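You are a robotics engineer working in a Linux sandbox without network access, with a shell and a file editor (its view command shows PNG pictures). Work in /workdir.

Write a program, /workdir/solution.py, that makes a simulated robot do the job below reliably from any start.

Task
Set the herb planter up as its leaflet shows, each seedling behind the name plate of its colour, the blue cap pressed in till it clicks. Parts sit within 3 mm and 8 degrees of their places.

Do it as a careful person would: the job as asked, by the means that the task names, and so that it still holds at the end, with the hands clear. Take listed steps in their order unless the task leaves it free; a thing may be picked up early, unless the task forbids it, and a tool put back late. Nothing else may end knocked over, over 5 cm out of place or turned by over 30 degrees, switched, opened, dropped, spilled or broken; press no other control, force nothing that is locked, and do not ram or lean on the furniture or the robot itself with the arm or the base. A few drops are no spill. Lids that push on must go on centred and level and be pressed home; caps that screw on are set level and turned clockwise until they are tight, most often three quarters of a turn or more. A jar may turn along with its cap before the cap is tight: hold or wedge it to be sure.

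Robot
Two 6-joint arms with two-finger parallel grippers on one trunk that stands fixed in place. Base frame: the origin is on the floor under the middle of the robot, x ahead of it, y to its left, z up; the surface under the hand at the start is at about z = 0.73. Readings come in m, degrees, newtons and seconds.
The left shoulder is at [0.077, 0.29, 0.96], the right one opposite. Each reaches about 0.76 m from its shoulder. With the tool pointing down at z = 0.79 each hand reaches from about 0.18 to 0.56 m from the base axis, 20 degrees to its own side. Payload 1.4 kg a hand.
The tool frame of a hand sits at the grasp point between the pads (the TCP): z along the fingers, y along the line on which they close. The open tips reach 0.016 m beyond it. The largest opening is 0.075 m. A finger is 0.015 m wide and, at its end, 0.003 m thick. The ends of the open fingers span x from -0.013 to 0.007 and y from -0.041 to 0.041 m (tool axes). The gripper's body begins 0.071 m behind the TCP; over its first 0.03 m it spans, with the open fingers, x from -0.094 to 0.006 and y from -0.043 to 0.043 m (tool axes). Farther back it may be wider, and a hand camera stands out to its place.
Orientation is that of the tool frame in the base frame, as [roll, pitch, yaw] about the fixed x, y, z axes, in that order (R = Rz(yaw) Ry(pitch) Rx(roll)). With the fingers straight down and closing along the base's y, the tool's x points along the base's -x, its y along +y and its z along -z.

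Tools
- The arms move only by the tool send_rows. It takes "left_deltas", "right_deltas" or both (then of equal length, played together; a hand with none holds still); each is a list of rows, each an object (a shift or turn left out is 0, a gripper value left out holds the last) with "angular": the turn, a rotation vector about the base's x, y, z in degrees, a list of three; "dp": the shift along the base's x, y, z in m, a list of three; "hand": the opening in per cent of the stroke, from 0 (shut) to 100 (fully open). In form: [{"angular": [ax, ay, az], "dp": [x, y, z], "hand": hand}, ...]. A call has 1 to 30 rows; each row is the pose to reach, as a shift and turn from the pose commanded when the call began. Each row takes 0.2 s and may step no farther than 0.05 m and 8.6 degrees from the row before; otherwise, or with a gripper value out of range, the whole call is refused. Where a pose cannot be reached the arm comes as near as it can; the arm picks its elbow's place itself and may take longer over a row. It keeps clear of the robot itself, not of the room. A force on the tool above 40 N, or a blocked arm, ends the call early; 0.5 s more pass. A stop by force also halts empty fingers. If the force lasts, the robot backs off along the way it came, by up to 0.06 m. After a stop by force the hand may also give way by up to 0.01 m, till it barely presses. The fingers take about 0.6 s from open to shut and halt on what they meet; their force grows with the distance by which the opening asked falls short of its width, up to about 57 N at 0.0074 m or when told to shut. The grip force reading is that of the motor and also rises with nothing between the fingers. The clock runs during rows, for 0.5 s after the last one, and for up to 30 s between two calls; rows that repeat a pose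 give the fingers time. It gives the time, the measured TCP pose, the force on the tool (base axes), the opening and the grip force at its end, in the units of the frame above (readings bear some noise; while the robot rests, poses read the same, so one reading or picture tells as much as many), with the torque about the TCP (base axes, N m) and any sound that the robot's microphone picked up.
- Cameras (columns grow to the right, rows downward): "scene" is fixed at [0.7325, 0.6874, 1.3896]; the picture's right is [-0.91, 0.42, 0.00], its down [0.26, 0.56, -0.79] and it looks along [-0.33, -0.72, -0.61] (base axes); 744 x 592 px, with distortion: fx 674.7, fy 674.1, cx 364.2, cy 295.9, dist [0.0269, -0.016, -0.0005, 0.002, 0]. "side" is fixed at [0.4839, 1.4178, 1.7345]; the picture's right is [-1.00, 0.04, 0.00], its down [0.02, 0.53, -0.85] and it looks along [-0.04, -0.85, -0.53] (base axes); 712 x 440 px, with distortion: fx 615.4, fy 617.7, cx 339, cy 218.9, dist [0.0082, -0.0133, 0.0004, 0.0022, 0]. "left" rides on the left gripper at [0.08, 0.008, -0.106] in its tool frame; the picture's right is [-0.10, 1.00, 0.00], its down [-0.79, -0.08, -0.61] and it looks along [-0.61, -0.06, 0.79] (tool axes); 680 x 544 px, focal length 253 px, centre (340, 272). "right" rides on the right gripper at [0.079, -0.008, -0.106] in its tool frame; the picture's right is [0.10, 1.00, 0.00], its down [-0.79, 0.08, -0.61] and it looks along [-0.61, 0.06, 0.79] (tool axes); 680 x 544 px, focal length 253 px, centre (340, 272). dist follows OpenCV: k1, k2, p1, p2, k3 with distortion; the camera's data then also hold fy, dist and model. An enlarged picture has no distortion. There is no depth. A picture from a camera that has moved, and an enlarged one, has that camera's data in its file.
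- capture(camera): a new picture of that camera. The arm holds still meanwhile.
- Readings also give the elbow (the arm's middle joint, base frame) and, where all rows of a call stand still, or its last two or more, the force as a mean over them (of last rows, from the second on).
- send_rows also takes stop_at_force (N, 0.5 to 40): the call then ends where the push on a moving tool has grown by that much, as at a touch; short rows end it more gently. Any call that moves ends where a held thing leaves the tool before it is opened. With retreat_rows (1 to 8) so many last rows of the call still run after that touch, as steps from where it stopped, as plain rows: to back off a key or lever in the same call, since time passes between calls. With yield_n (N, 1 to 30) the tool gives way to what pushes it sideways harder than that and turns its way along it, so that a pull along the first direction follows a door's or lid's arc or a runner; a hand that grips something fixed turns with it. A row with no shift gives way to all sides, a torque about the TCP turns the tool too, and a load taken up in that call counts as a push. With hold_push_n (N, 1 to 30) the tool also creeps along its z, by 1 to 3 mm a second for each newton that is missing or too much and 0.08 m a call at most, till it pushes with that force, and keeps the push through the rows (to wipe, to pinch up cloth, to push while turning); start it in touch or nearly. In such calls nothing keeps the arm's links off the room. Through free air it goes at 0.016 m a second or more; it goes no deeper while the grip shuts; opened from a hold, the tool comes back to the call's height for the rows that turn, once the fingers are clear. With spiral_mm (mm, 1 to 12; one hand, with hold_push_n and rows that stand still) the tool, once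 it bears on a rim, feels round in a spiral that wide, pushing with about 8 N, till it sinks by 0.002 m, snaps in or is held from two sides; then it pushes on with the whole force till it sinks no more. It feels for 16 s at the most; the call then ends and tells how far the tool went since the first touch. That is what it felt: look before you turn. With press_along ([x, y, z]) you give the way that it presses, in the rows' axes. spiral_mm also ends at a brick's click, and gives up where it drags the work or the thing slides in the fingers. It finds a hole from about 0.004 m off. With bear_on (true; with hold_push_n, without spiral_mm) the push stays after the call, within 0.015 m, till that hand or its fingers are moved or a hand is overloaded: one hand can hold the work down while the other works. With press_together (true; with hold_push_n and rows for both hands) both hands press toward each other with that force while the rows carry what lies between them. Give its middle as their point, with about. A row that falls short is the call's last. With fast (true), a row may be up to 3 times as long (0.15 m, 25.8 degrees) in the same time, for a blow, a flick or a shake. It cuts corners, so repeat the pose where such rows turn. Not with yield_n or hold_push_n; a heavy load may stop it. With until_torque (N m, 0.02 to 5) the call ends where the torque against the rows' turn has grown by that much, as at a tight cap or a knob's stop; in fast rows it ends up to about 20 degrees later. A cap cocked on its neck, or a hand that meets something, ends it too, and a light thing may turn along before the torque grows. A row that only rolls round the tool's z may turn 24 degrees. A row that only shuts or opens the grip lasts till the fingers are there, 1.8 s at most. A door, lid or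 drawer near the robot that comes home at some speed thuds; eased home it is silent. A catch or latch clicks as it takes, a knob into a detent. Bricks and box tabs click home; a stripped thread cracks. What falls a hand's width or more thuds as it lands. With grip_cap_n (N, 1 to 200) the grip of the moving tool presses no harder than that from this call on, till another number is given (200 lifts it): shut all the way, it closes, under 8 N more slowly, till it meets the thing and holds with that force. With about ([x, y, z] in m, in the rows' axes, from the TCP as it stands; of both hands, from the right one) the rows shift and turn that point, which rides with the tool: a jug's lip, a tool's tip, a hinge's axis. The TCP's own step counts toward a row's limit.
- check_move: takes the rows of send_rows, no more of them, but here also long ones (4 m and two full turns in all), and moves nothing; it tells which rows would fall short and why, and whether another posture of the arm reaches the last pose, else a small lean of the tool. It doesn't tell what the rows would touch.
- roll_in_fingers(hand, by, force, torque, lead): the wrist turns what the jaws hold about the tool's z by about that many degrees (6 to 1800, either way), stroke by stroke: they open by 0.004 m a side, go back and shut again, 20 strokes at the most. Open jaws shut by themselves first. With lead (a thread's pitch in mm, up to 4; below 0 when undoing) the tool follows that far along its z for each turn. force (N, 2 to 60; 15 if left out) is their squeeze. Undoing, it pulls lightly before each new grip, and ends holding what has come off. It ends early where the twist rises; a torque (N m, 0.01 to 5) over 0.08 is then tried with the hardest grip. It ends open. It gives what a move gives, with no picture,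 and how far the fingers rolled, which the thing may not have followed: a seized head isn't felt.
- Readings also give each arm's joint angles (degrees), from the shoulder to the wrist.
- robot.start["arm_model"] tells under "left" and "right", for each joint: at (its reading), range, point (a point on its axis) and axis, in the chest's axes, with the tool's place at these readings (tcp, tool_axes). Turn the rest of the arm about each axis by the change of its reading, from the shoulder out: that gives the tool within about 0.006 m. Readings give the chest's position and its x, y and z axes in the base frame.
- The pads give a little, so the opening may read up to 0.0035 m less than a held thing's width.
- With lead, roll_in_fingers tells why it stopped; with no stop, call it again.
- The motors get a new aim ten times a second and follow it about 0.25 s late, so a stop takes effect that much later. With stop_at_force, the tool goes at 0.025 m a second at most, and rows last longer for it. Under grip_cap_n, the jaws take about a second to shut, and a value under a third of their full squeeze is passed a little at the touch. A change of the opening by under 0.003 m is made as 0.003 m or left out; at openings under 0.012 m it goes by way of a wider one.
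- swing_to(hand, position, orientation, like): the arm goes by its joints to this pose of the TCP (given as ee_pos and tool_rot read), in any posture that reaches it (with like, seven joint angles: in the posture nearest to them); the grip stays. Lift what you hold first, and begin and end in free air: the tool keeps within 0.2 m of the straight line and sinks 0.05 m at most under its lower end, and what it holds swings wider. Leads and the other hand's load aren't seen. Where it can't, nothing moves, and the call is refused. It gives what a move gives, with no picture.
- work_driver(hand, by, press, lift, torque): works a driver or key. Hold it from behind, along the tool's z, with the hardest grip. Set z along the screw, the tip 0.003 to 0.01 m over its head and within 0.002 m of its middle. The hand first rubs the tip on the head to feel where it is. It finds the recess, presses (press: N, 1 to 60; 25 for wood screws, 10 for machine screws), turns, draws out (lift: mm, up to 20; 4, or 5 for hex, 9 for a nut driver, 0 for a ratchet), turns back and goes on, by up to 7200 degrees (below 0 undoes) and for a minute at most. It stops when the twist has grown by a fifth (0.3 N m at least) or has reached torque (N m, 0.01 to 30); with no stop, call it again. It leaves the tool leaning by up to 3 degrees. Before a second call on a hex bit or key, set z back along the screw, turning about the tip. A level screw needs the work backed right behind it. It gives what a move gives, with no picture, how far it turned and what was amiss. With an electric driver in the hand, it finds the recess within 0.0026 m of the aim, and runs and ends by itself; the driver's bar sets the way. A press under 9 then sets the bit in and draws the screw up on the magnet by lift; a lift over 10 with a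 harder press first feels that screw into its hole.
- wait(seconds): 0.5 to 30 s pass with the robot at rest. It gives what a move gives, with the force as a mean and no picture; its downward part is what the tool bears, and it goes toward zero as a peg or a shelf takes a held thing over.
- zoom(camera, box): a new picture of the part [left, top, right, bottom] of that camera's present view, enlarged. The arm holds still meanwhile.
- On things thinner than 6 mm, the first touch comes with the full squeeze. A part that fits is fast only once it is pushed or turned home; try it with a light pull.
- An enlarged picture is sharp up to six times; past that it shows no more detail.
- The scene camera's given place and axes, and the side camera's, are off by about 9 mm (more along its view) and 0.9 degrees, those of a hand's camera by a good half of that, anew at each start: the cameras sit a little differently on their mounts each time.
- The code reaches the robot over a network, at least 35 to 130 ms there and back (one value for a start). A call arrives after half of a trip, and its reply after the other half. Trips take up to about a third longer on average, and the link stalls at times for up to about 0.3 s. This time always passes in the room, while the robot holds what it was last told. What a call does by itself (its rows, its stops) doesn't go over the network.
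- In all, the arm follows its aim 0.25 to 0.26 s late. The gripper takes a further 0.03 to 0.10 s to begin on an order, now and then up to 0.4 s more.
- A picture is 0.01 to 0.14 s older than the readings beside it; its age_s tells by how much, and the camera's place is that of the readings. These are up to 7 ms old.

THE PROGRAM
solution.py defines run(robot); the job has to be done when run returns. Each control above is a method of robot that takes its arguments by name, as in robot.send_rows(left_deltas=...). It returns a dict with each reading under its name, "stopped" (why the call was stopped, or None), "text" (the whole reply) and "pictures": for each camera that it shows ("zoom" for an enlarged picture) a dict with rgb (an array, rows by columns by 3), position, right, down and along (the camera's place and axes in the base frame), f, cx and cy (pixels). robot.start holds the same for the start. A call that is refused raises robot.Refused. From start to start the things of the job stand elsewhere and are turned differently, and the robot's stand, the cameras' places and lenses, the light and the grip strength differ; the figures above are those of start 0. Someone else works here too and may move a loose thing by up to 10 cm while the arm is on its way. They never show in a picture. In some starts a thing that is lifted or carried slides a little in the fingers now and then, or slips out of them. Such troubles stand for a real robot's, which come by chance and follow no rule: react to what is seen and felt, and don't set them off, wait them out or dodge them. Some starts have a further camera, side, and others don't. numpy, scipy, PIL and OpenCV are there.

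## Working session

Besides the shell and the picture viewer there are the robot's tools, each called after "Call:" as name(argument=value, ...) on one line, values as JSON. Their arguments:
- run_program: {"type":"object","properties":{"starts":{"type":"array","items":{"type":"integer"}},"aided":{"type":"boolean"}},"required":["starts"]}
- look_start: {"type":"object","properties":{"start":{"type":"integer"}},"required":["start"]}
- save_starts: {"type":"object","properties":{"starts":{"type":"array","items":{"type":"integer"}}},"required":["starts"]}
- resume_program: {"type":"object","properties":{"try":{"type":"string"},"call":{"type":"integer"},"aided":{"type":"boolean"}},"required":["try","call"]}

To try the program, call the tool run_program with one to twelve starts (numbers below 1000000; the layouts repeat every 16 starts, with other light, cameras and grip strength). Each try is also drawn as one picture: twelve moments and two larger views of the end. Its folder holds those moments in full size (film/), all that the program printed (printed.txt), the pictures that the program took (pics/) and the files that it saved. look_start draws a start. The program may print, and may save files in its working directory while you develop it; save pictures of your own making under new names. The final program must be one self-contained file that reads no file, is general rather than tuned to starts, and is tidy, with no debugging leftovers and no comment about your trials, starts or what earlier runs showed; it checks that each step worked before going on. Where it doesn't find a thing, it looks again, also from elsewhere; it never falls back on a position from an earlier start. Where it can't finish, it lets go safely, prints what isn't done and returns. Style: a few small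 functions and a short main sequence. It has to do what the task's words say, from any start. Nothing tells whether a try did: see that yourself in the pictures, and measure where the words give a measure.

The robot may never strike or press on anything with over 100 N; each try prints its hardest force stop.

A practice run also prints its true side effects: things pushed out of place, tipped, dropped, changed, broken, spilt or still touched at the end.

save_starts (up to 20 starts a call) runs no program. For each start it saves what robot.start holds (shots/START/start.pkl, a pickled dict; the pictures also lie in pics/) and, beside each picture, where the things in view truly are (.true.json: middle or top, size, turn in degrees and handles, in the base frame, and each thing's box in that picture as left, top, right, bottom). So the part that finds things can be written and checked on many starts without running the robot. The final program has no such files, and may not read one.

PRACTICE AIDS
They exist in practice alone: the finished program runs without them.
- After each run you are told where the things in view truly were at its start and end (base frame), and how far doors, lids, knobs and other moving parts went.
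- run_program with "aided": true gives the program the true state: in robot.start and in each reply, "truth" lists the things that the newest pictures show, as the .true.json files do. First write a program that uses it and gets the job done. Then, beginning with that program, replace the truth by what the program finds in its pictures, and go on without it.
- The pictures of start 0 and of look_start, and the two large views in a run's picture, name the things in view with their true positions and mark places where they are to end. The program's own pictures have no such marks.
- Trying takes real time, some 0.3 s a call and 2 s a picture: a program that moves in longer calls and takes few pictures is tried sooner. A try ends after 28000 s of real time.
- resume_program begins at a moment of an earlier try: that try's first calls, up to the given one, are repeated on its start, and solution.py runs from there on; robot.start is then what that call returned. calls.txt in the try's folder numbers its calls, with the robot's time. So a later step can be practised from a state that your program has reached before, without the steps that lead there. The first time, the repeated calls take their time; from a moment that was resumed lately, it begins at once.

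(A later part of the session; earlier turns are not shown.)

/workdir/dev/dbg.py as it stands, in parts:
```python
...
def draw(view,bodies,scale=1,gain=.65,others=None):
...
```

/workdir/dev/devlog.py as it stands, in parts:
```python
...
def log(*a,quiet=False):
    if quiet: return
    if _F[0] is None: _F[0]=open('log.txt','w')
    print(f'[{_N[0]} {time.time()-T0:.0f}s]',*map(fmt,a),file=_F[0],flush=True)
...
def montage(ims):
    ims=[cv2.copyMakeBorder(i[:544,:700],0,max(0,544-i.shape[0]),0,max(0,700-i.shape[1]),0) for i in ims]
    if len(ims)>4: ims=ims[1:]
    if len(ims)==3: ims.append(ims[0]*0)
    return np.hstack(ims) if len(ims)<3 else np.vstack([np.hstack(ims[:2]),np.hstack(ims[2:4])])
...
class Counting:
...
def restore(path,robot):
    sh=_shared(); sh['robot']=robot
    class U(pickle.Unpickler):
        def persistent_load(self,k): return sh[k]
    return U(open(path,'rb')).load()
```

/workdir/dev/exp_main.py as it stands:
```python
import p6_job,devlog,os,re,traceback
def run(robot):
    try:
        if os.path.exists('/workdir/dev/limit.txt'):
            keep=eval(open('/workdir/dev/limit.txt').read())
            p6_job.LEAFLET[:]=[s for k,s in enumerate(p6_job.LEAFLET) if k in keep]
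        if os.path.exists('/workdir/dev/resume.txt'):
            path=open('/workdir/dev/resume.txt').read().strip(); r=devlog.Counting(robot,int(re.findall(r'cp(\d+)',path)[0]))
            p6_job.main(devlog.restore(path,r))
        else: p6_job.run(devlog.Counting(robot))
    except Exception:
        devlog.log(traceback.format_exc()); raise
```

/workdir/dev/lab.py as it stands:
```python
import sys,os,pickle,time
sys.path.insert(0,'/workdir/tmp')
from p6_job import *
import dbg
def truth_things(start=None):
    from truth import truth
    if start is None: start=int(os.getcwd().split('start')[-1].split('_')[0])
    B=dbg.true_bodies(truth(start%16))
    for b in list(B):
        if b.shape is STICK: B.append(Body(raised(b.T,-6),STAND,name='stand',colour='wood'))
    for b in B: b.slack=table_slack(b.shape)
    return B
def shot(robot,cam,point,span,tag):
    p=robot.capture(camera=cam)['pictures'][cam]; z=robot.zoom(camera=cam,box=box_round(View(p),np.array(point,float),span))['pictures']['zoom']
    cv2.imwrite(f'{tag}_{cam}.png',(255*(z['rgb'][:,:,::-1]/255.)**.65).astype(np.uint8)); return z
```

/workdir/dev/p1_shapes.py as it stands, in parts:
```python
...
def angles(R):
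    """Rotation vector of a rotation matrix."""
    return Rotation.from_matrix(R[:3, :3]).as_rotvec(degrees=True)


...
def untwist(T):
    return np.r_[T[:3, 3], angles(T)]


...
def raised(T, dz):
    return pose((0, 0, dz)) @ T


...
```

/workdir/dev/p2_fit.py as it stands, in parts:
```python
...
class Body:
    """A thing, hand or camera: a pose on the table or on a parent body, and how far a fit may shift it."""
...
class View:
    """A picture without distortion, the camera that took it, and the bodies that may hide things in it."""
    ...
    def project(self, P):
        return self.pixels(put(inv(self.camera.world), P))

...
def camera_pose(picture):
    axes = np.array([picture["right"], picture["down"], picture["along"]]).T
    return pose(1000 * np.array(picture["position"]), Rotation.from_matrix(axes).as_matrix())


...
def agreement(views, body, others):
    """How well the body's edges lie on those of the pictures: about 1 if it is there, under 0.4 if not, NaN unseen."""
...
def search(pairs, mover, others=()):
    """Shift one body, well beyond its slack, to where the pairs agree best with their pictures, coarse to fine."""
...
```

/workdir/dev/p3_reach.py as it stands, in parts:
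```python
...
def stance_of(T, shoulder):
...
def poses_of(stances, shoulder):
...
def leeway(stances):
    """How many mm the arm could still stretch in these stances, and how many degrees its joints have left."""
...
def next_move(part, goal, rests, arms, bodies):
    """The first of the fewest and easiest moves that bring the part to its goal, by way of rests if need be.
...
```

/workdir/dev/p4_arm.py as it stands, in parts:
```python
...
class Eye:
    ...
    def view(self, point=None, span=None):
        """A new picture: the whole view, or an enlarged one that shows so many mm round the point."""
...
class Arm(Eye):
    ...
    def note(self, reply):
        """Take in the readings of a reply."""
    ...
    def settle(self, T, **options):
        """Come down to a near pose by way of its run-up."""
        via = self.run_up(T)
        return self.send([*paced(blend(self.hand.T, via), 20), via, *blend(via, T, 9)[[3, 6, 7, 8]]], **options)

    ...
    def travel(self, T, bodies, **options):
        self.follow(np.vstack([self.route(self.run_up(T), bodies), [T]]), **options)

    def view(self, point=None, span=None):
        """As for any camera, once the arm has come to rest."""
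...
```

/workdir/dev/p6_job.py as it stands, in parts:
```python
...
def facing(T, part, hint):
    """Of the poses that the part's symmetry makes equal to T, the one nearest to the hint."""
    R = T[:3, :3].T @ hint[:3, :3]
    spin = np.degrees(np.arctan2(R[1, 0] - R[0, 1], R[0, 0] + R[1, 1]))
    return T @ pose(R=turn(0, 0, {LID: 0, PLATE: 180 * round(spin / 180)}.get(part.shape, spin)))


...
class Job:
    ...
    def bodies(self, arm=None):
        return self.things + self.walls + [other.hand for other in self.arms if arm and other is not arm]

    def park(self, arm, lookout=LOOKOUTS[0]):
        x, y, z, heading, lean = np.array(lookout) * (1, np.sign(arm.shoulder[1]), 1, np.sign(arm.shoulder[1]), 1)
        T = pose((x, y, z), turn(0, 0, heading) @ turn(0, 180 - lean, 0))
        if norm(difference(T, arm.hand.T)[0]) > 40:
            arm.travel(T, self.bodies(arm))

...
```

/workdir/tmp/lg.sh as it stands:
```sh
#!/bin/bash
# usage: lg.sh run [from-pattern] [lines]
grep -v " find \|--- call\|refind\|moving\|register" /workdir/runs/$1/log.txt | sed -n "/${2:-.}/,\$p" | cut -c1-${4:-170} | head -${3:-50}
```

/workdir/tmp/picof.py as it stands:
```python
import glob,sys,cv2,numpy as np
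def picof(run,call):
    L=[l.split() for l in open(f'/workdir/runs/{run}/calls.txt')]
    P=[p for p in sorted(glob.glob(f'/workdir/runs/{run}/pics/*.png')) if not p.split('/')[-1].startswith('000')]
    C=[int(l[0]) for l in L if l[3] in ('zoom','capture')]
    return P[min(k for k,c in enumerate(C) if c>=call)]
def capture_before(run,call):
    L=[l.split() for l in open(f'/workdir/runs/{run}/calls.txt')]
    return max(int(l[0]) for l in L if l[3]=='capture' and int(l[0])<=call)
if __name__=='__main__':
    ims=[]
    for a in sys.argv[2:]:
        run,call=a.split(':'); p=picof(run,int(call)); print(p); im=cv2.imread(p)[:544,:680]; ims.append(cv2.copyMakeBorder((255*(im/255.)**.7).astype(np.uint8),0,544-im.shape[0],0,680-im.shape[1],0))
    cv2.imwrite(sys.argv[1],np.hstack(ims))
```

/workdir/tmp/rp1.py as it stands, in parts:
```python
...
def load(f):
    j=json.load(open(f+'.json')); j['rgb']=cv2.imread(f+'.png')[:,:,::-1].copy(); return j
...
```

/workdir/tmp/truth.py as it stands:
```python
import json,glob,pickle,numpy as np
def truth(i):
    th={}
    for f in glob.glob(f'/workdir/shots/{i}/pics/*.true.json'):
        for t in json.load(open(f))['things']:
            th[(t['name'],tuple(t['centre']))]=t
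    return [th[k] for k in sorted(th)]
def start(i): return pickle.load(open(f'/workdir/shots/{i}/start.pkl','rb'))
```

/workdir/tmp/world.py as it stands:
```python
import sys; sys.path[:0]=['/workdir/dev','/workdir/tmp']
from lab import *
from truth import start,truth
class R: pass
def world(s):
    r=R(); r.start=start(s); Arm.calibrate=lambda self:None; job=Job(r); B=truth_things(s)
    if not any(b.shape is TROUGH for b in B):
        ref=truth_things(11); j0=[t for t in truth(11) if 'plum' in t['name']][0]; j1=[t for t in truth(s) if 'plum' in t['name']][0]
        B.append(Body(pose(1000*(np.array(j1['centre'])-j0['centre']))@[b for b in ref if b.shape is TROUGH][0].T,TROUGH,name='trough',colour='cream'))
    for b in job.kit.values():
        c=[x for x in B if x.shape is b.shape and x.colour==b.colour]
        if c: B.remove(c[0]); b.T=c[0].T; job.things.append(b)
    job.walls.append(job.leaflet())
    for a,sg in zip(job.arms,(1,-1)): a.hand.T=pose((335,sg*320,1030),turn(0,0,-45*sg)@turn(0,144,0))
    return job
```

Call:
run_program(starts=[149,147,143,157,165,152])

```text
start 149: the program ran to its end; ended at 1009 s after 940 calls; force stops 0; side effects: none; picture: runs/033_start149/film.png
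truly, at the start (base frame, m): planter lid middle [0.488, 0.14, 0.738], turned -136.0 degrees; growing cup middle [0.32, -0.002, 0.752], turned -160.0 degrees; basil seedling middle [0.702, -0.198, 0.772], turned -37.0 degrees; basil name plate middle [0.509, -0.192, 0.754], turned -41.0 degrees; growing cup middle [0.48, 0.243, 0.752], turned -37.0 degrees; chives seedling middle [0.786, -0.102, 0.772], turned -20.0 degrees; chives name plate middle [0.396, -0.093, 0.754], turned -41.0 degrees; growing cup middle [0.359, 0.132, 0.752], turned 147.0 degrees; thyme seedling middle [0.656, -0.238, 0.772], turned -130.0 degrees; thyme name plate middle [0.453, -0.143, 0.754], turned -41.0 degrees; dipstick middle [0.546, -0.275, 0.77], turned -62.0 degrees; filler cap middle [0.622, -0.324, 0.74], turned -32.0 degrees; plum jar middle [0.223, 0.159, 0.753], turned -63.0 degrees; lemon jar middle [0.283, 0.219, 0.753], turned -45.0 degrees; fig jar middle [0.343, 0.279, 0.753], turned -27.0 degrees; cherry jar middle [0.163, 0.219, 0.753], turned -72.0 degrees
truly, at the end (base frame, m): planter lid middle [0.566, -0.056, 0.793], turned -45.0 degrees; growing cup middle [0.501, 0.008, 0.787], turned -159.0 degrees; basil seedling middle [0.501, 0.008, 0.811], turned -14.0 degrees; basil name plate middle [0.463, -0.03, 0.756], turned -45.0 degrees; growing cup middle [0.592, -0.083, 0.787], turned -61.0 degrees; chives seedling middle [0.786, -0.102, 0.772], turned -20.0 degrees; chives name plate middle [0.508, -0.075, 0.756], turned -45.0 degrees; growing cup middle [0.546, -0.037, 0.787], turned 119.0 degrees; thyme seedling middle [0.594, -0.083, 0.811], turned -120.0 degrees; thyme name plate middle [0.553, -0.12, 0.756], turned -45.0 degrees; dipstick middle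 [0.647, -0.139, 0.783], turned -83.0 degrees; filler cap middle [0.627, -0.117, 0.804], turned -2.0 degrees; address label middle [0.403, 0.389, 0.805], turned -45.0 degrees; fig jar middle [0.343, 0.279, 0.753], turned -27.0 degrees; lime jar middle [0.283, 0.339, 0.753], turned -36.0 degrees; label feeder middle [0.421, 0.407, 0.767], turned -45.0 degrees
Looking again, as the fingers missed the chives seedling.
Looking again, as the fingers missed the chives seedling.
Looking again, as the fingers missed the chives seedling.
Looking again, as the fingers missed the chives seedling.
Looking again, as the fingers missed the chives seedling.
Looking again, as the fingers missed the chives seedling.
Looking again, as the fingers missed the chives seedling.
Looking again, as the arm did not get where it was sent.
Looking again, as the fingers missed the chives seedling.
Looking again, as the fingers missed the chives seedling.
Looking again, as the arm did not get where it was sent.
Looking again, as the fingers missed the chives seedling.
Looking again, as the fingers missed the chives seedling.
Looking again, as the fingers missed the chives seedling.
Not seen in place: chives seedling.

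start 147: the program ran to its end; ended at 614 s after 608 calls; force stops 0; side effects: none; picture: runs/033_start147/film.png
truly, at the start (base frame, m): planter lid middle [0.583, 0.15, 0.738], turned -46.0 degrees; growing cup middle [0.295, 0.153, 0.752], turned -88.0 degrees; basil seedling middle [0.712, -0.113, 0.772], turned -75.0 degrees; basil name plate middle [0.467, -0.103, 0.754], turned -45.0 degrees; growing cup middle [0.413, 0.315, 0.752], turned -113.0 degrees; chives seedling middle [0.753, -0.066, 0.772], turned -87.0 degrees; chives name plate middle [0.361, 0.003, 0.754], turned -45.0 degrees; growing cup middle [0.739, 0.132, 0.752], turned 137.0 degrees; thyme seedling middle [0.609, -0.131, 0.772], turned -30.0 degrees; thyme name plate middle [0.414, -0.05, 0.754], turned -45.0 degrees; dipstick middle [0.521, -0.165, 0.77], turned -30.0 degrees; filler cap middle [0.52, -0.082, 0.74], turned -34.0 degrees; plum jar middle [0.187, 0.265, 0.753], turned -63.0 degrees; lemon jar middle [0.247, 0.325, 0.753], turned -45.0 degrees; label rack middle [0.414, -0.05, 0.738], turned -45.0 degrees; planter trough middle [0.52, 0.04, 0.761], turned -45.0 degrees
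truly, at the end (base frame, m): planter lid middle [0.531, 0.05, 0.793], turned -45.0 degrees; growing cup middle [0.512, 0.069, 0.787], turned -88.0 degrees; basil seedling middle [0.467, 0.114, 0.811], turned -34.0 degrees; basil name plate middle [0.428, 0.076, 0.756], turned -44.0 degrees; growing cup middle [0.466, 0.114, 0.787], turned -159.0 degrees; chives seedling middle [0.513, 0.068, 0.811], turned -69.0 degrees; chives name plate middle [0.472, 0.031, 0.756], turned -45.0 degrees; growing cup middle [0.557, 0.024, 0.787], turned 137.0 degrees; thyme seedling middle [0.557, 0.024, 0.811], turned -7.0 degrees; thyme name plate middle [0.518, -0.015, 0.756], turned -45.0 degrees; dipstick middle [0.613, -0.033, 0.783], turned -18.0 degrees; filler cap middle [0.592, -0.011, 0.804], turned -27.0 degrees; address label middle [0.368, 0.495, 0.805], turned -45.0 degrees; fig jar middle [0.308, 0.385, 0.753], turned -27.0 degrees; lemon jar middle [0.247, 0.325, 0.753], turned -45.0 degrees; lime jar middle [0.247, 0.445, 0.753], turned -36.0 degrees
The planter is set up.

start 143: the program ran to its end; ended at 643 s after 666 calls; force stops 0; side effects: none; picture: runs/033_start143/film.png
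truly, at the start (base frame, m): planter lid middle [0.593, -0.086, 0.738], turned -144.0 degrees; growing cup middle [0.541, 0.181, 0.752], turned 42.0 degrees; basil seedling middle [0.32, -0.205, 0.772], turned -107.0 degrees; basil name plate middle [0.355, 0.014, 0.754], turned -126.0 degrees; growing cup middle [0.773, 0.079, 0.752], turned -21.0 degrees; chives seedling middle [0.388, -0.218, 0.772], turned 148.0 degrees; chives name plate middle [0.442, 0.136, 0.754], turned -126.0 degrees; growing cup middle [0.606, 0.213, 0.752], turned 44.0 degrees; thyme seedling middle [0.301, -0.119, 0.772], turned -156.0 degrees; thyme name plate middle [0.398, 0.075, 0.754], turned -126.0 degrees; dipstick middle [0.288, -0.032, 0.77], turned -137.0 degrees; filler cap middle [0.225, -0.115, 0.74], turned -26.0 degrees; dipstick block middle [0.288, -0.032, 0.744], turned -137.0 degrees; planter trough middle [0.464, -0.026, 0.761], turned -135.0 degrees; label rack middle [0.398, 0.075, 0.738], turned -126.0 degrees; wooden tray middle [0.17, -0.339, 0.747], turned -135.0 degrees
truly, at the end (base frame, m): planter lid middle [0.474, -0.036, 0.793], turned -135.0 degrees; growing cup middle [0.539, 0.029, 0.787], turned 27.0 degrees; basil seedling middle [0.54, 0.029, 0.811], turned -71.0 degrees; basil name plate middle [0.5, 0.067, 0.756], turned -136.0 degrees; growing cup middle [0.494, -0.016, 0.787], turned -24.0 degrees; chives seedling middle [0.494, -0.017, 0.811], turned 173.0 degrees; chives name plate middle [0.456, 0.022, 0.756], turned -135.0 degrees; growing cup middle [0.449, -0.062, 0.787], turned 39.0 degrees; thyme seedling middle [0.45, -0.061, 0.811], turned -158.0 degrees; thyme name plate middle [0.41, -0.023, 0.756], turned -135.0 degrees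; dipstick middle [0.392, -0.118, 0.783], turned -149.0 degrees; filler cap middle [0.413, -0.097, 0.804], turned -87.0 degrees; wooden tray middle [0.17, -0.339, 0.747], turned -135.0 degrees; label rack middle [0.399, 0.075, 0.738], turned -125.0 degrees; dipstick block middle [0.289, -0.032, 0.744], turned -137.0 degrees; planter trough middle [0.464, -0.026, 0.761], turned -135.0 degrees
The planter is set up.

start 157: the program ran to its end; ended at 1477 s after 1148 calls; force stops 0; side effects: none; picture: runs/033_start157/film.png
truly, at the start (base frame, m): planter lid middle [0.585, -0.151, 0.738], turned 36.0 degrees; growing cup middle [0.599, 0.225, 0.752], turned -54.0 degrees; basil seedling middle [0.317, -0.216, 0.772], turned -138.0 degrees; basil name plate middle [0.366, 0.035, 0.754], turned -137.0 degrees; growing cup middle [0.695, 0.111, 0.752], turned -116.0 degrees; chives seedling middle [0.368, -0.192, 0.772], turned -148.0 degrees; chives name plate middle [0.475, 0.138, 0.754], turned -137.0 degrees; growing cup middle [0.747, 0.019, 0.752], turned 21.0 degrees; thyme seedling middle [0.319, -0.135, 0.772], turned -150.0 degrees; thyme name plate middle [0.421, 0.087, 0.754], turned -137.0 degrees; dipstick middle [0.272, -0.048, 0.77], turned -130.0 degrees; filler cap middle [0.246, -0.138, 0.74], turned -155.0 degrees; label rack middle [0.421, 0.087, 0.738], turned -137.0 degrees; dipstick block middle [0.272, -0.048, 0.744], turned -130.0 degrees; planter trough middle [0.464, -0.026, 0.761], turned -135.0 degrees; wooden tray middle [0.17, -0.339, 0.747], turned -135.0 degrees
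truly, at the end (base frame, m): planter lid middle [0.526, 0.029, 0.795], turned -152.0 degrees; growing cup middle [0.551, 0.043, 0.788], turned -80.0 degrees; basil seedling middle [0.317, -0.216, 0.772], turned -138.0 degrees; basil name plate middle [0.501, 0.068, 0.756], turned -135.0 degrees; growing cup middle [0.607, 0.073, 0.786], turned -119.0 degrees; chives seedling middle [0.347, -0.143, 0.746], turned -159.0 degrees; chives name plate middle [0.455, 0.023, 0.756], turned -135.0 degrees; growing cup middle [0.499, 0.018, 0.816], turned 14.0 degrees; thyme seedling middle [0.314, -0.133, 0.772], turned -157.0 degrees; thyme name plate middle [0.41, -0.023, 0.756], turned -135.0 degrees; dipstick middle [0.425, -0.026, 0.789], turned -160.0 degrees; filler cap middle [0.451, -0.011, 0.809], turned 130.0 degrees; dipstick block middle [0.275, -0.044, 0.744], turned -130.0 degrees; label rack middle [0.422, 0.086, 0.738], turned -137.0 degrees; wooden tray middle [0.17, -0.339, 0.747], turned -135.0 degrees; planter trough middle [0.464, -0.026, 0.761], turned -135.0 degrees
Looking again, as the lid is not where it was.
Looking again, as the lid is not where it was.
Looking again, as the cap does not go in.
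Looking again, as the lid is not where it was.
Looking again, as the cup 3 sits askew in the fingers.
Looking again, as the cup 3 slipped out of the fingers.
Looking again, as the cup 3 is not to be seen.
Looking again, as the cup 3 is not to be seen.
Looking again, as the cup 3 is not to be seen.
Looking again, as the cup 3 is not to be seen.
Looking again, as the cup 3 is not to be seen.
Looking again, as the cup 3 is not to be seen.
Looking again, as the cup 3 is not to be seen.
Looking again, as the cup 3 is not to be seen.
Looking again, as the cup 3 is not to be seen.
Looking again, as the cup 3 is not to be seen.
Looking again, as the cup 3 is not to be seen.
Not seen in place: lid, cap, dipstick, cup 3, basil seedling, chives seedling, thyme seedling.

start 165: the program ran to its end; ended at 1213 s after 1047 calls; force stops 0; side effects: none; picture: runs/033_start165/film.png
truly, at the start (base frame, m): planter lid middle [0.488, 0.14, 0.738], turned -136.0 degrees; growing cup middle [0.32, -0.002, 0.752], turned -160.0 degrees; basil seedling middle [0.702, -0.198, 0.772], turned -37.0 degrees; basil name plate middle [0.509, -0.192, 0.754], turned -41.0 degrees; growing cup middle [0.48, 0.243, 0.752], turned -37.0 degrees; chives seedling middle [0.786, -0.102, 0.772], turned -20.0 degrees; chives name plate middle [0.396, -0.093, 0.754], turned -41.0 degrees; growing cup middle [0.359, 0.132, 0.752], turned 147.0 degrees; thyme seedling middle [0.656, -0.238, 0.772], turned -130.0 degrees; thyme name plate middle [0.453, -0.143, 0.754], turned -41.0 degrees; dipstick middle [0.546, -0.275, 0.77], turned -62.0 degrees; filler cap middle [0.622, -0.324, 0.74], turned -32.0 degrees; plum jar middle [0.223, 0.159, 0.753], turned -63.0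 degrees; label rack middle [0.453, -0.143, 0.738], turned -41.0 degrees; lemon jar middle [0.283, 0.219, 0.753], turned -45.0 degrees; dipstick block middle [0.546, -0.275, 0.744], turned -62.0 degrees
truly, at the end (base frame, m): planter lid middle [0.566, -0.056, 0.793], turned -45.0 degrees; growing cup middle [0.546, -0.038, 0.787], turned -160.0 degrees; basil seedling middle [0.501, 0.01, 0.811], turned -13.0 degrees; basil name plate middle [0.463, -0.03, 0.756], turned -46.0 degrees; growing cup middle [0.592, -0.083, 0.787], turned -61.0 degrees; chives seedling middle [0.786, -0.102, 0.772], turned -20.0 degrees; chives name plate middle [0.508, -0.075, 0.756], turned -45.0 degrees; growing cup middle [0.5, 0.009, 0.787], turned 122.0 degrees; thyme seedling middle [0.593, -0.083, 0.811], turned -119.0 degrees; thyme name plate middle [0.553, -0.12, 0.756], turned -45.0 degrees; dipstick middle [0.648, -0.139, 0.783], turned -87.0 degrees; filler cap middle [0.627, -0.118, 0.804], turned -1.0 degrees; address label middle [0.403, 0.389, 0.805], turned -45.0 degrees; fig jar middle [0.343, 0.279, 0.753], turned -27.0 degrees; lime jar middle [0.283, 0.339, 0.753], turned -36.0 degrees; label feeder middle [0.421, 0.407, 0.767], turned -45.0 degrees
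Looking again, as the fingers missed the chives seedling.
Looking again, as the fingers missed the chives seedling.
Looking again, as the fingers missed the chives seedling.
Looking again, as the fingers missed the chives seedling.
Looking again, as the fingers missed the chives seedling.
Looking again, as the fingers missed the chives seedling.
Looking again, as the fingers missed the chives seedling.
Looking again, as the fingers missed the chives seedling.
Looking again, as the fingers missed the chives seedling.
Looking again, as the fingers missed the chives seedling.
Looking again, as the fingers missed the chives seedling.
Looking again, as the fingers missed the chives seedling.
Looking again, as the fingers missed the chives seedling.
Looking again, as the fingers missed the chives seedling.
Not seen in place: chives seedling.

start 152: the program ran to its end; ended at 614 s after 619 calls; force stops 0; side effects: none; picture: runs/033_start152/film.png
truly, at the start (base frame, m): planter lid middle [0.622, 0.107, 0.738], turned -82.0 degrees; growing cup middle [0.515, 0.141, 0.752], turned 13.0 degrees; basil seedling middle [0.449, -0.3, 0.772], turned -111.0 degrees; basil name plate middle [0.334, -0.078, 0.754], turned -79.0 degrees; growing cup middle [0.42, 0.126, 0.752], turned 52.0 degrees; chives seedling middle [0.572, -0.258, 0.772], turned 139.0 degrees; chives name plate middle [0.305, 0.069, 0.754], turned -79.0 degrees; growing cup middle [0.621, -0.174, 0.752], turned -74.0 degrees; thyme seedling middle [0.395, -0.29, 0.772], turned -90.0 degrees; thyme name plate middle [0.32, -0.004, 0.754], turned -79.0 degrees; dipstick middle [0.294, -0.194, 0.77], turned -87.0 degrees; filler cap middle [0.304, -0.29, 0.74], turned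 -75.0 degrees; dipstick block middle [0.294, -0.194, 0.744], turned -87.0 degrees; plum jar middle [0.37, 0.305, 0.753], turned -108.0 degrees; planter trough middle [0.446, -0.09, 0.761], turned -90.0 degrees; lemon jar middle [0.455, 0.305, 0.753], turned -90.0 degrees
truly, at the end (base frame, m): planter lid middle [0.46, -0.091, 0.793], turned -90.0 degrees; growing cup middle [0.461, -0.127, 0.787], turned -10.0 degrees; basil seedling middle [0.462, 0.001, 0.811], turned -72.0 degrees; basil name plate middle [0.406, 0.002, 0.756], turned -90.0 degrees; growing cup middle [0.461, -0.063, 0.787], turned 90.0 degrees; chives seedling middle [0.462, -0.063, 0.811], turned 179.0 degrees; chives name plate middle [0.406, -0.063, 0.756], turned -91.0 degrees; growing cup middle [0.461, 0.001, 0.787], turned -21.0 degrees; thyme seedling middle [0.462, -0.127, 0.811], turned -101.0 degrees; thyme name plate middle [0.406, -0.127, 0.756], turned -90.0 degrees; dipstick middle [0.459, -0.207, 0.783], turned -39.0 degrees; filler cap middle [0.46, -0.177, 0.804], turned -117.0 degrees; plum jar middle [0.37, 0.305, 0.753], turned -108.0 degrees; cherry jar middle [0.37, 0.39, 0.753], turned -117.0 degrees; lemon jar middle [0.455, 0.305, 0.753], turned -90.0 degrees; apricot jar middle [0.455, 0.39, 0.753], turned -99.0 degrees
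The planter is set up.
```

```bash
cd /workdir; tmp/lg.sh 033_start157 "\] lid " 34 200; echo -----; tmp/lg.sh 033_start149 "\] chives seedling " 14 200
```

```text
[24 304s] lid right rest width 58 depth 7 [ 14.5 523.7 -32.6 157.   -7.  -15.5] [ 35.3 491.   22.2 176.6  26.1  83.5]
[25 322s] pick 5 0.28 [ 1.5 -6.4 46.8 -0.4  0.1 -0.2] [ 0.5 -2.  -3.  -0.3 -0.8 -3.7]
[25 322s] TROUBLE the lid is not where it was
[26 337s] lid right final width 22 depth 7 [  19.5  524.9  -40.5  180.6    1.1 -102. ] [ 27.1 502.5  14.3 180.6   1.1  76.4]
[27 345s] pick 2 0.63 [-0.1 -4.6 39.3 -0.   2.1 -0.1] [ 0.3 -0.8 -4.   0.2 -1.4 -4. ]
[28 350s] pick 2 0.61 [ 1.7  0.5  4.4 -0.5 -0.9 -0.1] [ 0.4 -1.7 -3.5  0.1 -1.1 -3.9]
[29 354s] pick 2 0.62 [-1.8 -2.5  1.1  0.  -0.1  0.3] [ 0.4 -2.1 -3.4 -0.  -1.1 -3.8]
[30 358s] pick 2 0.61 [-1.  -1.   2.1  0.1 -0.2 -0.1] [ 0.5 -2.4 -2.6 -0.1 -1.  -3.7]
[30 362s] held 17.40 0.34 [-0.1  0.2 -0.   1.2 -0.   1.7]
[31 381s] hover [ 6.   3.5 12.1  0.4  0.5  3.4] 1.19 [59. 70. 48. 43. 31.] [-3.4 -1.8  2.  -0.6  0.  -1. ]
[32 391s] hover [-1.3 -0.6  7.4  0.2 -0.5 -1.2] 1.20 [ 63.  82.  59. 103.  59.] [-2.4 -2.2 -0.1  0.4  0.1 -0.5]
[33 401s] hover [-2.3  0.3  0.1  0.   0.3  0.1] 1.19 [ 62.  83.  62. 100.  62.] [-2.4 -2.2 -0.2  0.5  0.2 -0.4]
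[34 410s] hover [ 3.5 -0.4 -4.4 -0.  -0.7 -0.1] 1.24 [ 66.  85.  62. 104.  63.] [-2.3 -2.3 -0.2  0.4  0.2 -0.4]
[35 420s] hover [ 0.5  0.2  1.1  0.  -0.1 -0.1] 1.20 [ 64.  83.  60. 103.  64.] [-2.4 -2.3 -0.1  0.4  0.2 -0.3]
[35 423s] press 4 {} [-1.4 -0.   0.3 -0.3  0.3 -0. ] [-3.3, -2.3, 1.0] 
[35 423s] lower 0.00 [ 1.   0.8  0.3  0.5  0.  -0. ]
[36 430s] placed [65. 81. 62. 99. 59.] [-1.7  0.5  0.2  0.1 -0.  -0.1]
[36 431s] cap right final width 27 depth 6 [ 48.9 279.4 -34.  179.9   1.2 -36.7] [ 30.4 454.1  30.4 179.9   1.3   4.9]
[37 439s] pick 2 0.94 [-1.9  1.2 52.  -1.2 -0.  -0.2] [ 0.7  1.6 -3.1  0.2 -1.  -3.6]
[38 444s] pick 2 1.02 [-0.2 -0.5 -1.2 -0.2 -0.1  0. ] [ 0.7  1.8 -2.9  0.2 -1.  -3.8]
[38 447s] held 25.50 1.03 [-0.1  0.5 -0.   0.1  0.  -0.1]
[39 461s] hover [ 0.5 -2.7 19.6 -0.4  0.6 -0.3] 0.50 [101. 102. 102.  nan 102.] [-0.3  0.5  0.2 -0.1  0.2 -0.1]
[40 471s] hover [ 0.1  1.1 -0.5  0.   0.3 -0.2] 0.54 [104. 104.  96.  nan 100.] [-0.4  0.4  0.2 -0.6  0.3 -0.1]
[41 482s] hover [ 0.6 -1.1 -1.9 -0.3 -0.   0.1] 0.54 [104. 100.  95.  nan 104.] [-0.4  0.4  0.2 -0.5  0.3 -0.1]
[42 491s] hover [-0.4 -0.1  0.5  0.4  0.2 -0.1] 0.55 [104.  98.  95.  nan  87.] [-0.5  0.4  0.4 -0.5 -0.1 -0.1]
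[42 494s] press 4 {} [-0.6  0.1 -0.8  0.5  0.3 -0. ] [-0.9, 1.4, 1.7] 
[42 496s] press 14 {} [ -0.7  -5.1 -28.7  -0.5   0.4  -0. ] [-0.3, -0.4, 3.9] 
[42 498s] press 22 {} [ -2.7  -4.3 -34.   -0.5   1.2  -0. ] [-3.4, -3.0, 24.5] 
[42 501s] press 30 {} [ -3.3  -6.6 -37.1  -1.    1.4   0. ] [-1.9, -2.8, 29.3] 
[43 510s] hover [ 2.5  5.3 -3.8  0.8 -0.7  0.6] 0.37 [106. 106. 100.  nan 104.] [-0.4  0.4  0.3 -0.6  0.2 -0.1]
[43 510s] TROUBLE the lid is not where it was
[43 527s] lost lid 0.53
[43 527s] seat lid 0.53
[43 538s] lost chives seedling 0.33
-----
[74 782s] chives seedling right final width 26 depth 6 [  8.8 609.3 -71.1 106.2 -26.5  -8.5] [ 26.7 398.4 -32.3 105.   -3.1  -3.1]
[75 788s] pick 2 1.02 [-21.   -9.6  53.6  -0.5  -0.4  -1.1] [  1.  -22.9   5.1  -3.5   1.7   2.4]
[76 792s] pick 2 0.80 [-35.6  -7.4  -7.8   0.1   0.8   0.7] [  1.  -23.    5.4  -3.5   1.3   2.5]
[77 797s] pick 2 1.04 [-24.8  -4.5   7.8   0.1  -1.2  -0.3] [  1.  -22.5   5.8  -3.7   1.4   2.3]
[78 800s] pick 2 1.07 [-30.6  -6.2  -0.1   0.    0.5   0.5] [  1.  -22.6   7.3  -3.4   1.1   2.2]
[78 800s] TROUBLE the fingers missed the chives seedling
[79 816s] chives seedling right final width 26 depth 6 [ 10.3 614.9 -74.8 107.  -25.4  -7.7] [ 28.3 404.3 -34.4 106.4  -1.9  -2.3]
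[80 822s] pick 2 1.06 [-26.5   5.9  35.8  -0.1   2.    1.1] [  0.5 -18.8   5.   -2.5  -0.5   1.7]
[81 826s] pick 2 0.69 [-22.8  -4.7   6.8   0.1  -1.   -0.2] [  0.5 -20.2   4.9  -3.2  -0.3   1.9]
[82 829s] pick 2 1.07 [-26.7  -4.4   2.6   0.3  -0.5  -0. ] [  0.5 -20.9   6.3  -3.4  -0.1   2. ]
[83 833s] pick 2 1.07 [-27.2  -5.2   2.7   0.1  -0.2  -0.2] [  0.6 -21.1   6.7  -3.6  -0.1   2. ]
[83 833s] TROUBLE the fingers missed the chives seedling
[84 844s] chives seedling right final width 26 depth 6 [ 10.1 615.  -75.  107.1 -25.5  -7.8] [ 28.2 404.8 -34.  106.6  -2.   -2.4]
[85 851s] pick 2 1.03 [-25.6   6.9  35.8  -1.    2.2  -3.6] [  2.  -23.1   7.4  -2.5   5.6   3.2]
```

```bash
cd /workdir; sed -n '/\] chives seedling right/,/TROUBLE/p' runs/033_start149/log.txt | head -22 | cut -c1-200; echo ----; sed -n '/\] lid right rest/,/pick 2/p' runs/033_start157/log.txt | head -22 | cut -c1-200
```

```text
[74 782s] chives seedling right final width 26 depth 6 [  8.8 609.3 -71.1 106.2 -26.5  -8.5] [ 26.7 398.4 -32.3 105.   -3.1  -3.1]
[74 785s] moving [-1.3 -0.2 -4.9 -0.2  0.4  0.1]
[74 786s] moving [-0.1 -0.1 -0.4  0.   0.  -0. ]
[75 788s] pick 2 1.02 [-21.   -9.6  53.6  -0.5  -0.4  -1.1] [  1.  -22.9   5.1  -3.5   1.7   2.4]
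[75 790s] moving [ 0.2  0.4  1.2  0.1 -0.2  0.1]
[75 792s] refind chives seedling 0.47 0.78 [ 9.4  4.5 -0.   0.   0.  -0. ]
[76 792s] pick 2 0.80 [-35.6  -7.4  -7.8   0.1   0.8   0.7] [  1.  -23.    5.4  -3.5   1.3   2.5]
[76 795s] moving [ 0.2  0.   0.6 -0.1 -0.1  0. ]
[76 797s] refind chives seedling 0.87 0.83 [-0.3 -0.1 -0.   0.  -0.   0. ]
[77 797s] pick 2 1.04 [-24.8  -4.5   7.8   0.1  -1.2  -0.3] [  1.  -22.5   5.8  -3.7   1.4   2.3]
[78 800s] pick 2 1.07 [-30.6  -6.2  -0.1   0.    0.5   0.5] [  1.  -22.6   7.3  -3.4   1.1   2.2]
[78 800s] TROUBLE the fingers missed the chives seedling
[79 816s] chives seedling right final width 26 depth 6 [ 10.3 614.9 -74.8 107.  -25.4  -7.7] [ 28.3 404.3 -34.4 106.4  -1.9  -2.3]
[79 820s] moving [ 1.5  0.6  3.2  0.1 -0.9 -0. ]
[79 821s] moving [-0.7 -0.3 -2.2 -0.1  0.3  0.1]
[80 822s] pick 2 1.06 [-26.5   5.9  35.8  -0.1   2.    1.1] [  0.5 -18.8   5.   -2.5  -0.5   1.7]
[80 826s] refind chives seedling 0.72 0.73 [ 0.5  0.3 -0.  -0.   0.  -0. ]
[81 826s] pick 2 0.69 [-22.8  -4.7   6.8   0.1  -1.   -0.2] [  0.5 -20.2   4.9  -3.2  -0.3   1.9]
[82 829s] pick 2 1.07 [-26.7  -4.4   2.6   0.3  -0.5  -0. ] [  0.5 -20.9   6.3  -3.4  -0.1   2. ]
[82 831s] moving [ 0.  -0.1 -0.4 -0.1  0.1  0.1]
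[83 833s] pick 2 1.07 [-27.2  -5.2   2.7   0.1  -0.2  -0.2] [  0.6 -21.1   6.7  -3.6  -0.1   2. ]
[83 833s] TROUBLE the fingers missed the chives seedling
----
[24 304s] lid right rest width 58 depth 7 [ 14.5 523.7 -32.6 157.   -7.  -15.5] [ 35.3 491.   22.2 176.6  26.1  83.5]
[24 313s] moving [ 0.4 -0.3 -1.2 -0.1  0.1  0.1]
[24 315s] refind lid 0.23 0.27 [-2.  -0.1 -0.   0.  -0.   0. ]
[24 316s] moving [ 0.7  0.4  0.2  0.  -0.2  0. ]
[24 322s] refind lid 0.25 0.26 [-4.9  0.  -0.  -0.   0.   0. ]
[25 322s] pick 5 0.28 [ 1.5 -6.4 46.8 -0.4  0.1 -0.2] [ 0.5 -2.  -3.  -0.3 -0.8 -3.7]
[25 322s] TROUBLE the lid is not where it was
[25 329s] moving [ 0.5  0.2  0.5  0.  -0.1  0.1]
[25 331s] moving [-0.2  0.4 -0.4  0.1 -0.1  0.2]
[25 335s] refind lid 0.40 0.60 [-11.3  -0.1  -0.    0.   -0.    0. ]
[26 336s] --- call 237 lid
[26 337s] lid right final width 22 depth 7 [  19.5  524.9  -40.5  180.6    1.1 -102. ] [ 27.1 502.5  14.3 180.6   1.1  76.4]
[26 342s] moving [-0.8  0.  -1.2 -0.1  0.1  0.1]
[26 345s] refind lid 0.62 0.63 [-0.1  0.1  0.  -0.  -0.   0. ]
[27 345s] pick 2 0.63 [-0.1 -4.6 39.3 -0.   2.1 -0.1] [ 0.3 -0.8 -4.   0.2 -1.4 -4. ]
```

View /workdir/runs/033_start149/o078.jpg

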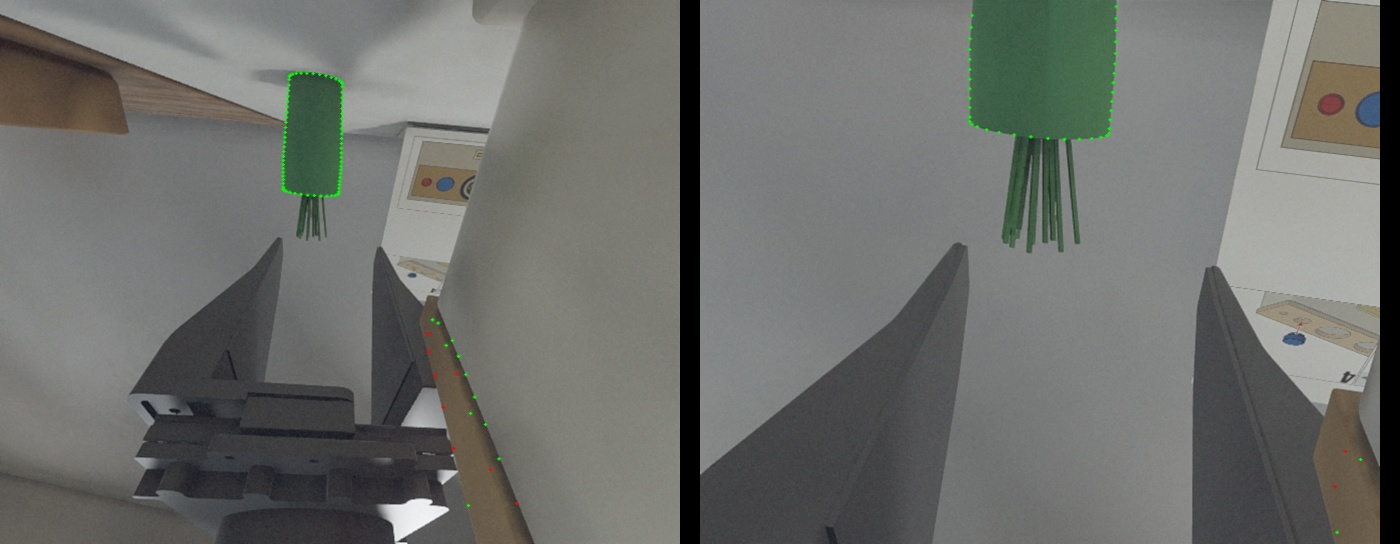

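```bash
cd /workdir; grep "\-\-- call" runs/033_start149/log.txt | tail -16 | head -4; cat > tmp/t_x.py <<'E'
from world import *
import devlog,glob,json
from picof import picof
os.chdir('/workdir/tmp/a')
run='033_start149'
cps=sorted(int(p.split('cp')[-1][:-4]) for p in glob.glob(f'/workdir/runs/{run}/cp*.pkl'))
for c in cps[10:14]:
    job=devlog.restore(f'/workdir/runs/{run}/cp{c}.pkl',None)
    print(c,job.kit['chives seedling'].world[:3,3],job.kit['trough'].world[:3,3],job.arms[1].offset,job.kit['thyme seedling'].world[:3,3])
c=cps[11]; job=devlog.restore(f'/workdir/runs/{run}/cp{c}.pkl',None); arm=job.arms[1]
L=[l.split() for l in open(f'/workdir/runs/{run}/calls.txt')]
for l in L:
    if c<int(l[0])<c+28 and l[3]=='capture':
        p=picof(run,int(l[0])); j=json.load(open(p[:-4]+'.json')); T=camera_pose(j)@inv(arm.mount)
        st=stance_of(T,arm.shoulder); print(l[0],p[-14:],T[:3,3],st,leeway(st))
E
cd tmp; python3 t_x.py
```

```text
[63 675s] --- call 506 thyme seedling
[69 728s] --- call 551 basil seedling
[74 781s] --- call 589 chives seedling
[79 815s] --- call 621 chives seedling
551 [786.7 -98.3 730. ] [563.4 -50.9 730. ] [ 0.9 -8.4  1.1 -3.1  0.6  2.5] [596.9 -78.3 769. ]
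589 [785.8 -97.2 730. ] [566.  -52.5 730. ] [ 1.4 -5.9  1.8 -2.9  1.3  2.8] [596.9 -78.2 770.4]
621 [786.6 -97.9 730. ] [566.  -52.9 730. ] [ -0.2 -10.8   5.5  -3.8   0.1   1.9] [595.5 -77.9 770.7]
649 [786.6 -97.8 730. ] [566.  -52.9 730. ] [ -0.  -11.    5.7  -3.8   0.2   2. ] [595.1 -77.4 770.6]
594 /638_right.png [ 775.5 -119.   853.8] [  9.  601.3 -20.5 106.8 -26.   -8.6] (np.float64(5.546982177605173), np.float64(43.9798383874004))
599 /644_right.png [ 772.  -115.1  792.3] [  9.  601.6 -80.6 107.6 -27.5  -8.2] (np.float64(1.6674679221393944), np.float64(42.503876501393066))
604 /649_right.png [ 774.  -112.9  806.8] [  9.4 600.4 -69.5 105.9 -26.2  -8.2] (np.float64(4.355290750719462), np.float64(43.84130398137404))
608 /653_right.png [ 772.2 -114.2  798.2] [  9.2 601.1 -75.1 107.3 -26.9  -8. ] (np.float64(2.7982720171236224), np.float64(43.12696196590495))grep: warning: stray \ before -
```

```bash
cd /workdir; cat >> tmp/t_x.py <<'E'
print('mount',untwist(inv(arm.mount)@arm.camera.T),arm.camera.T[:3,3],arm.mount[:3,3])
j['rgb']=cv2.imread(p)[:,:,::-1].copy(); read=T
pot=job.kit['chives seedling']
for name,offset in (('zero',np.zeros(6)),('prior',arm.offset),('fit',np.array([1,-22.6,7.3,-3.4,1.1,2.2]))):
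    arm.hand.T=poses_of((stance_of(read,arm.shoulder)+offset)[None],arm.shoulder)[0]
    v=View(j,arm.camera); print(name,arm.hand.T[:3,3],put(inv(arm.camera.world)@pot.world,np.array([[0,0,52.7],[0,0,0]])),v.project(put(pot.world,np.array([[0,0,52.7],[0,0,0]]))).ravel())
pot.slack=np.array([30,30,30,10,10,0.]); search([(v,pot)],pot); fit([(v,pot)],(),(5,3,2,2),[pot]); print(agreement([v],pot,[]),put(inv(arm.camera.world)@pot.world,np.array([[0,0,52.7],[0,0,0]])),put(inv(arm.hand.world)@pot.world,np.array([[0,0,52.7],[0,0,0]])),pot.world[:3,3],angles(pot.world))
E
cd tmp; python3 t_x.py | tail -11; cd ..;  tmp/lg.sh 033_start165 "\] chives seedling " 6 200
```

```text
608 /653_right.png [ 772.2 -114.2  798.2] [  9.2 601.1 -75.1 107.3 -26.9  -8. ] (np.float64(2.7982720171236224), np.float64(43.12696196590495))
mount [ 6.   1.5  4.7 -0.1 -0.2 -0.4] [  76.6   -1.1 -102.9] [  80.    -7.4 -105.8]
zero [ 772.2 -114.2  798.2] [[  0.7 -24.9 142. ]
 [  6.  -73.4 121.9]] [340.8 227.1 351.9 119.1]
prior [766.6 -98.3 806.4] [[-14.7 -32.  132.2]
 [-10.3 -79.6 110.1]] [311.4 210.3 315.8  88.4]
fit [ 752.2 -106.2  813.1] [[-16.  -45.3 143.6]
 [-11.  -92.7 121.1]] [311.3 191.6 316.5  77.8]
1.0826211 [[-16.7 -47.5 148.1]
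 [-11.8 -95.1 125.9]] [[ 21.6 -13.5  43. ]
 [ 73.  -13.9  54.7]] [790.4 -94.6 730. ] [ 0.2 -0.3  0. ]
[85 909s] chives seedling right final width 26 depth 6 [  8.6 611.2 -71.9 106.5 -26.9  -8.8] [ 26.6 398.8 -32.6 105.2  -3.5  -3.1]
[86 916s] pick 2 1.03 [-24.  -15.4  43.   -0.8   0.5   1.8] [ -0.  -24.6   5.   -2.6  -1.7   1.2]
[87 919s] pick 2 0.71 [-21.2  -1.7   7.8   0.3  -0.6  -0.3] [  0.  -23.3   4.7  -3.   -1.6   1.4]
[88 924s] pick 2 0.69 [-24.8  -5.    3.4   0.3  -0.8  -0.1] [  0.  -24.3   3.6  -3.3  -1.4   1.6]
[89 927s] pick 2 0.71 [-27.3  -5.6  -3.1  -0.1   0.4  -0.2] [  0.1 -24.6   3.7  -3.4  -1.2   1.7]
[89 927s] TROUBLE the fingers missed the chives seedling
```

```bash
cd /workdir; cat > dev/exp.py <<'E'
from p6_job import *
import devlog,traceback,dbg
def run(robot):
  try:
    r=devlog.Counting(robot,589); job=devlog.restore('/workdir/runs/033_start149/cp589.pkl',r)
    part=job.kit['chives seedling']; goal=facing(part.home,part,part.world)
    arm,grip,G,stop,Ge=next_move(part,goal,[],job.arms,job.bodies())
    job.park(job.arms[0]); bodies=job.bodies(arm)
    arm.travel(raised(part.world@G,45),bodies,opening=grip.opening)
    for k in range(2):
        rep=r.wait(seconds=1); arm.note(rep); log('read',arm.read[:3,3],stance_of(arm.read,arm.shoulder),rep['right_joint angles'],rep['right_wrist_force'],arm.offset)
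        ims=[]
        for eye in job.eyes[:-1]:
            v=eye.view(part.world[:3,3]+(-30,-20,60),330); H=Body(arm.hand.T,arm.hand.shape); v.hiders=[]
            ims.append(dbg.draw(v,[H,part,job.kit['lid']],others=[]))
        v=arm.view(); ims.append(dbg.draw(v,[part,job.kit['lid'],job.kit['trough']],others=job.things))
        cv2.imwrite(f'x{k}.jpg',devlog.montage(ims))
        if k==0: arm.settle(part.world@G)
  except Exception:
    devlog.log(traceback.format_exc()); raise
E
```

```text
(no output)
```

Call:
resume_program(try="033_start149", call=589)

```text
start 149: the program ran to its end; ended at 580 s after 14 calls; force stops 0; side effects: none; picture: runs/034_start149/film.png
truly, at the start (base frame, m): planter lid middle [0.488, 0.14, 0.738], turned -136.0 degrees; growing cup middle [0.32, -0.002, 0.752], turned -160.0 degrees; basil seedling middle [0.702, -0.198, 0.772], turned -37.0 degrees; basil name plate middle [0.509, -0.192, 0.754], turned -41.0 degrees; growing cup middle [0.48, 0.243, 0.752], turned -37.0 degrees; chives seedling middle [0.786, -0.102, 0.772], turned -20.0 degrees; chives name plate middle [0.396, -0.093, 0.754], turned -41.0 degrees; growing cup middle [0.359, 0.132, 0.752], turned 147.0 degrees; thyme seedling middle [0.656, -0.238, 0.772], turned -130.0 degrees; thyme name plate middle [0.453, -0.143, 0.754], turned -41.0 degrees; dipstick middle [0.546, -0.275, 0.77], turned -62.0 degrees; filler cap middle [0.622, -0.324, 0.74], turned -32.0 degrees; plum jar middle [0.223, 0.159, 0.753], turned -63.0 degrees; lemon jar middle [0.283, 0.219, 0.753], turned -45.0 degrees; fig jar middle [0.343, 0.279, 0.753], turned -27.0 degrees; cherry jar middle [0.163, 0.219, 0.753], turned -72.0 degrees
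truly, at the end (base frame, m): planter lid middle [0.567, -0.057, 0.793], turned -45.0 degrees; growing cup middle [0.502, 0.008, 0.787], turned -159.0 degrees; basil seedling middle [0.502, 0.007, 0.811], turned -14.0 degrees; basil name plate middle [0.463, -0.03, 0.756], turned -45.0 degrees; growing cup middle [0.593, -0.083, 0.787], turned -61.0 degrees; chives seedling middle [0.786, -0.102, 0.772], turned -20.0 degrees; chives name plate middle [0.508, -0.075, 0.756], turned -45.0 degrees; growing cup middle [0.547, -0.037, 0.787], turned 119.0 degrees; thyme seedling middle [0.594, -0.083, 0.811], turned -120.0 degrees; thyme name plate middle [0.553, -0.12, 0.756], turned -45.0 degrees; dipstick middle [0.649, -0.139, 0.783], turned -83.0 degrees; filler cap middle [0.628, -0.117, 0.804], turned -1.0 degrees; planter trough middle [0.556, -0.066, 0.761], turned -45.0 degrees; address label middle [0.403, 0.389, 0.805], turned -45.0 degrees; dipstick block middle [0.548, -0.275, 0.744], turned -62.0 degrees; wooden tray middle [0.87, -0.361, 0.747], turned -45.0 degrees
```

```bash
cd /workdir; cat runs/034_start149/log.txt | cut -c1-250; cp dev/exp_main.py dev/exp.py; ls runs/034_start149/x*
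```

```text
[0 366s] read [ 777.2 -119.7  854. ] [  8.8 602.8 -20.9 106.5 -26.3  -8.3] [8.8, 82.9, 0.0, 28.4, -4.7, 63.7, -8.3] [0.8, 0.1, 2.2] [ 1.4 -5.9  1.8 -2.9  1.3  2.8]
[0 371s] read [ 777.  -120.4  804.7] [  8.8 602.1 -70.5 106.4 -26.2  -8.5] [8.8, 90.1, 0.0, 24.9, -8.7, 63.8, -8.5] [-7.4, -1.1, 2.9] [ 1.4 -5.9  1.8 -2.9  1.3  2.8]
runs/034_start149/x0.jpg
runs/034_start149/x1.jpg
```

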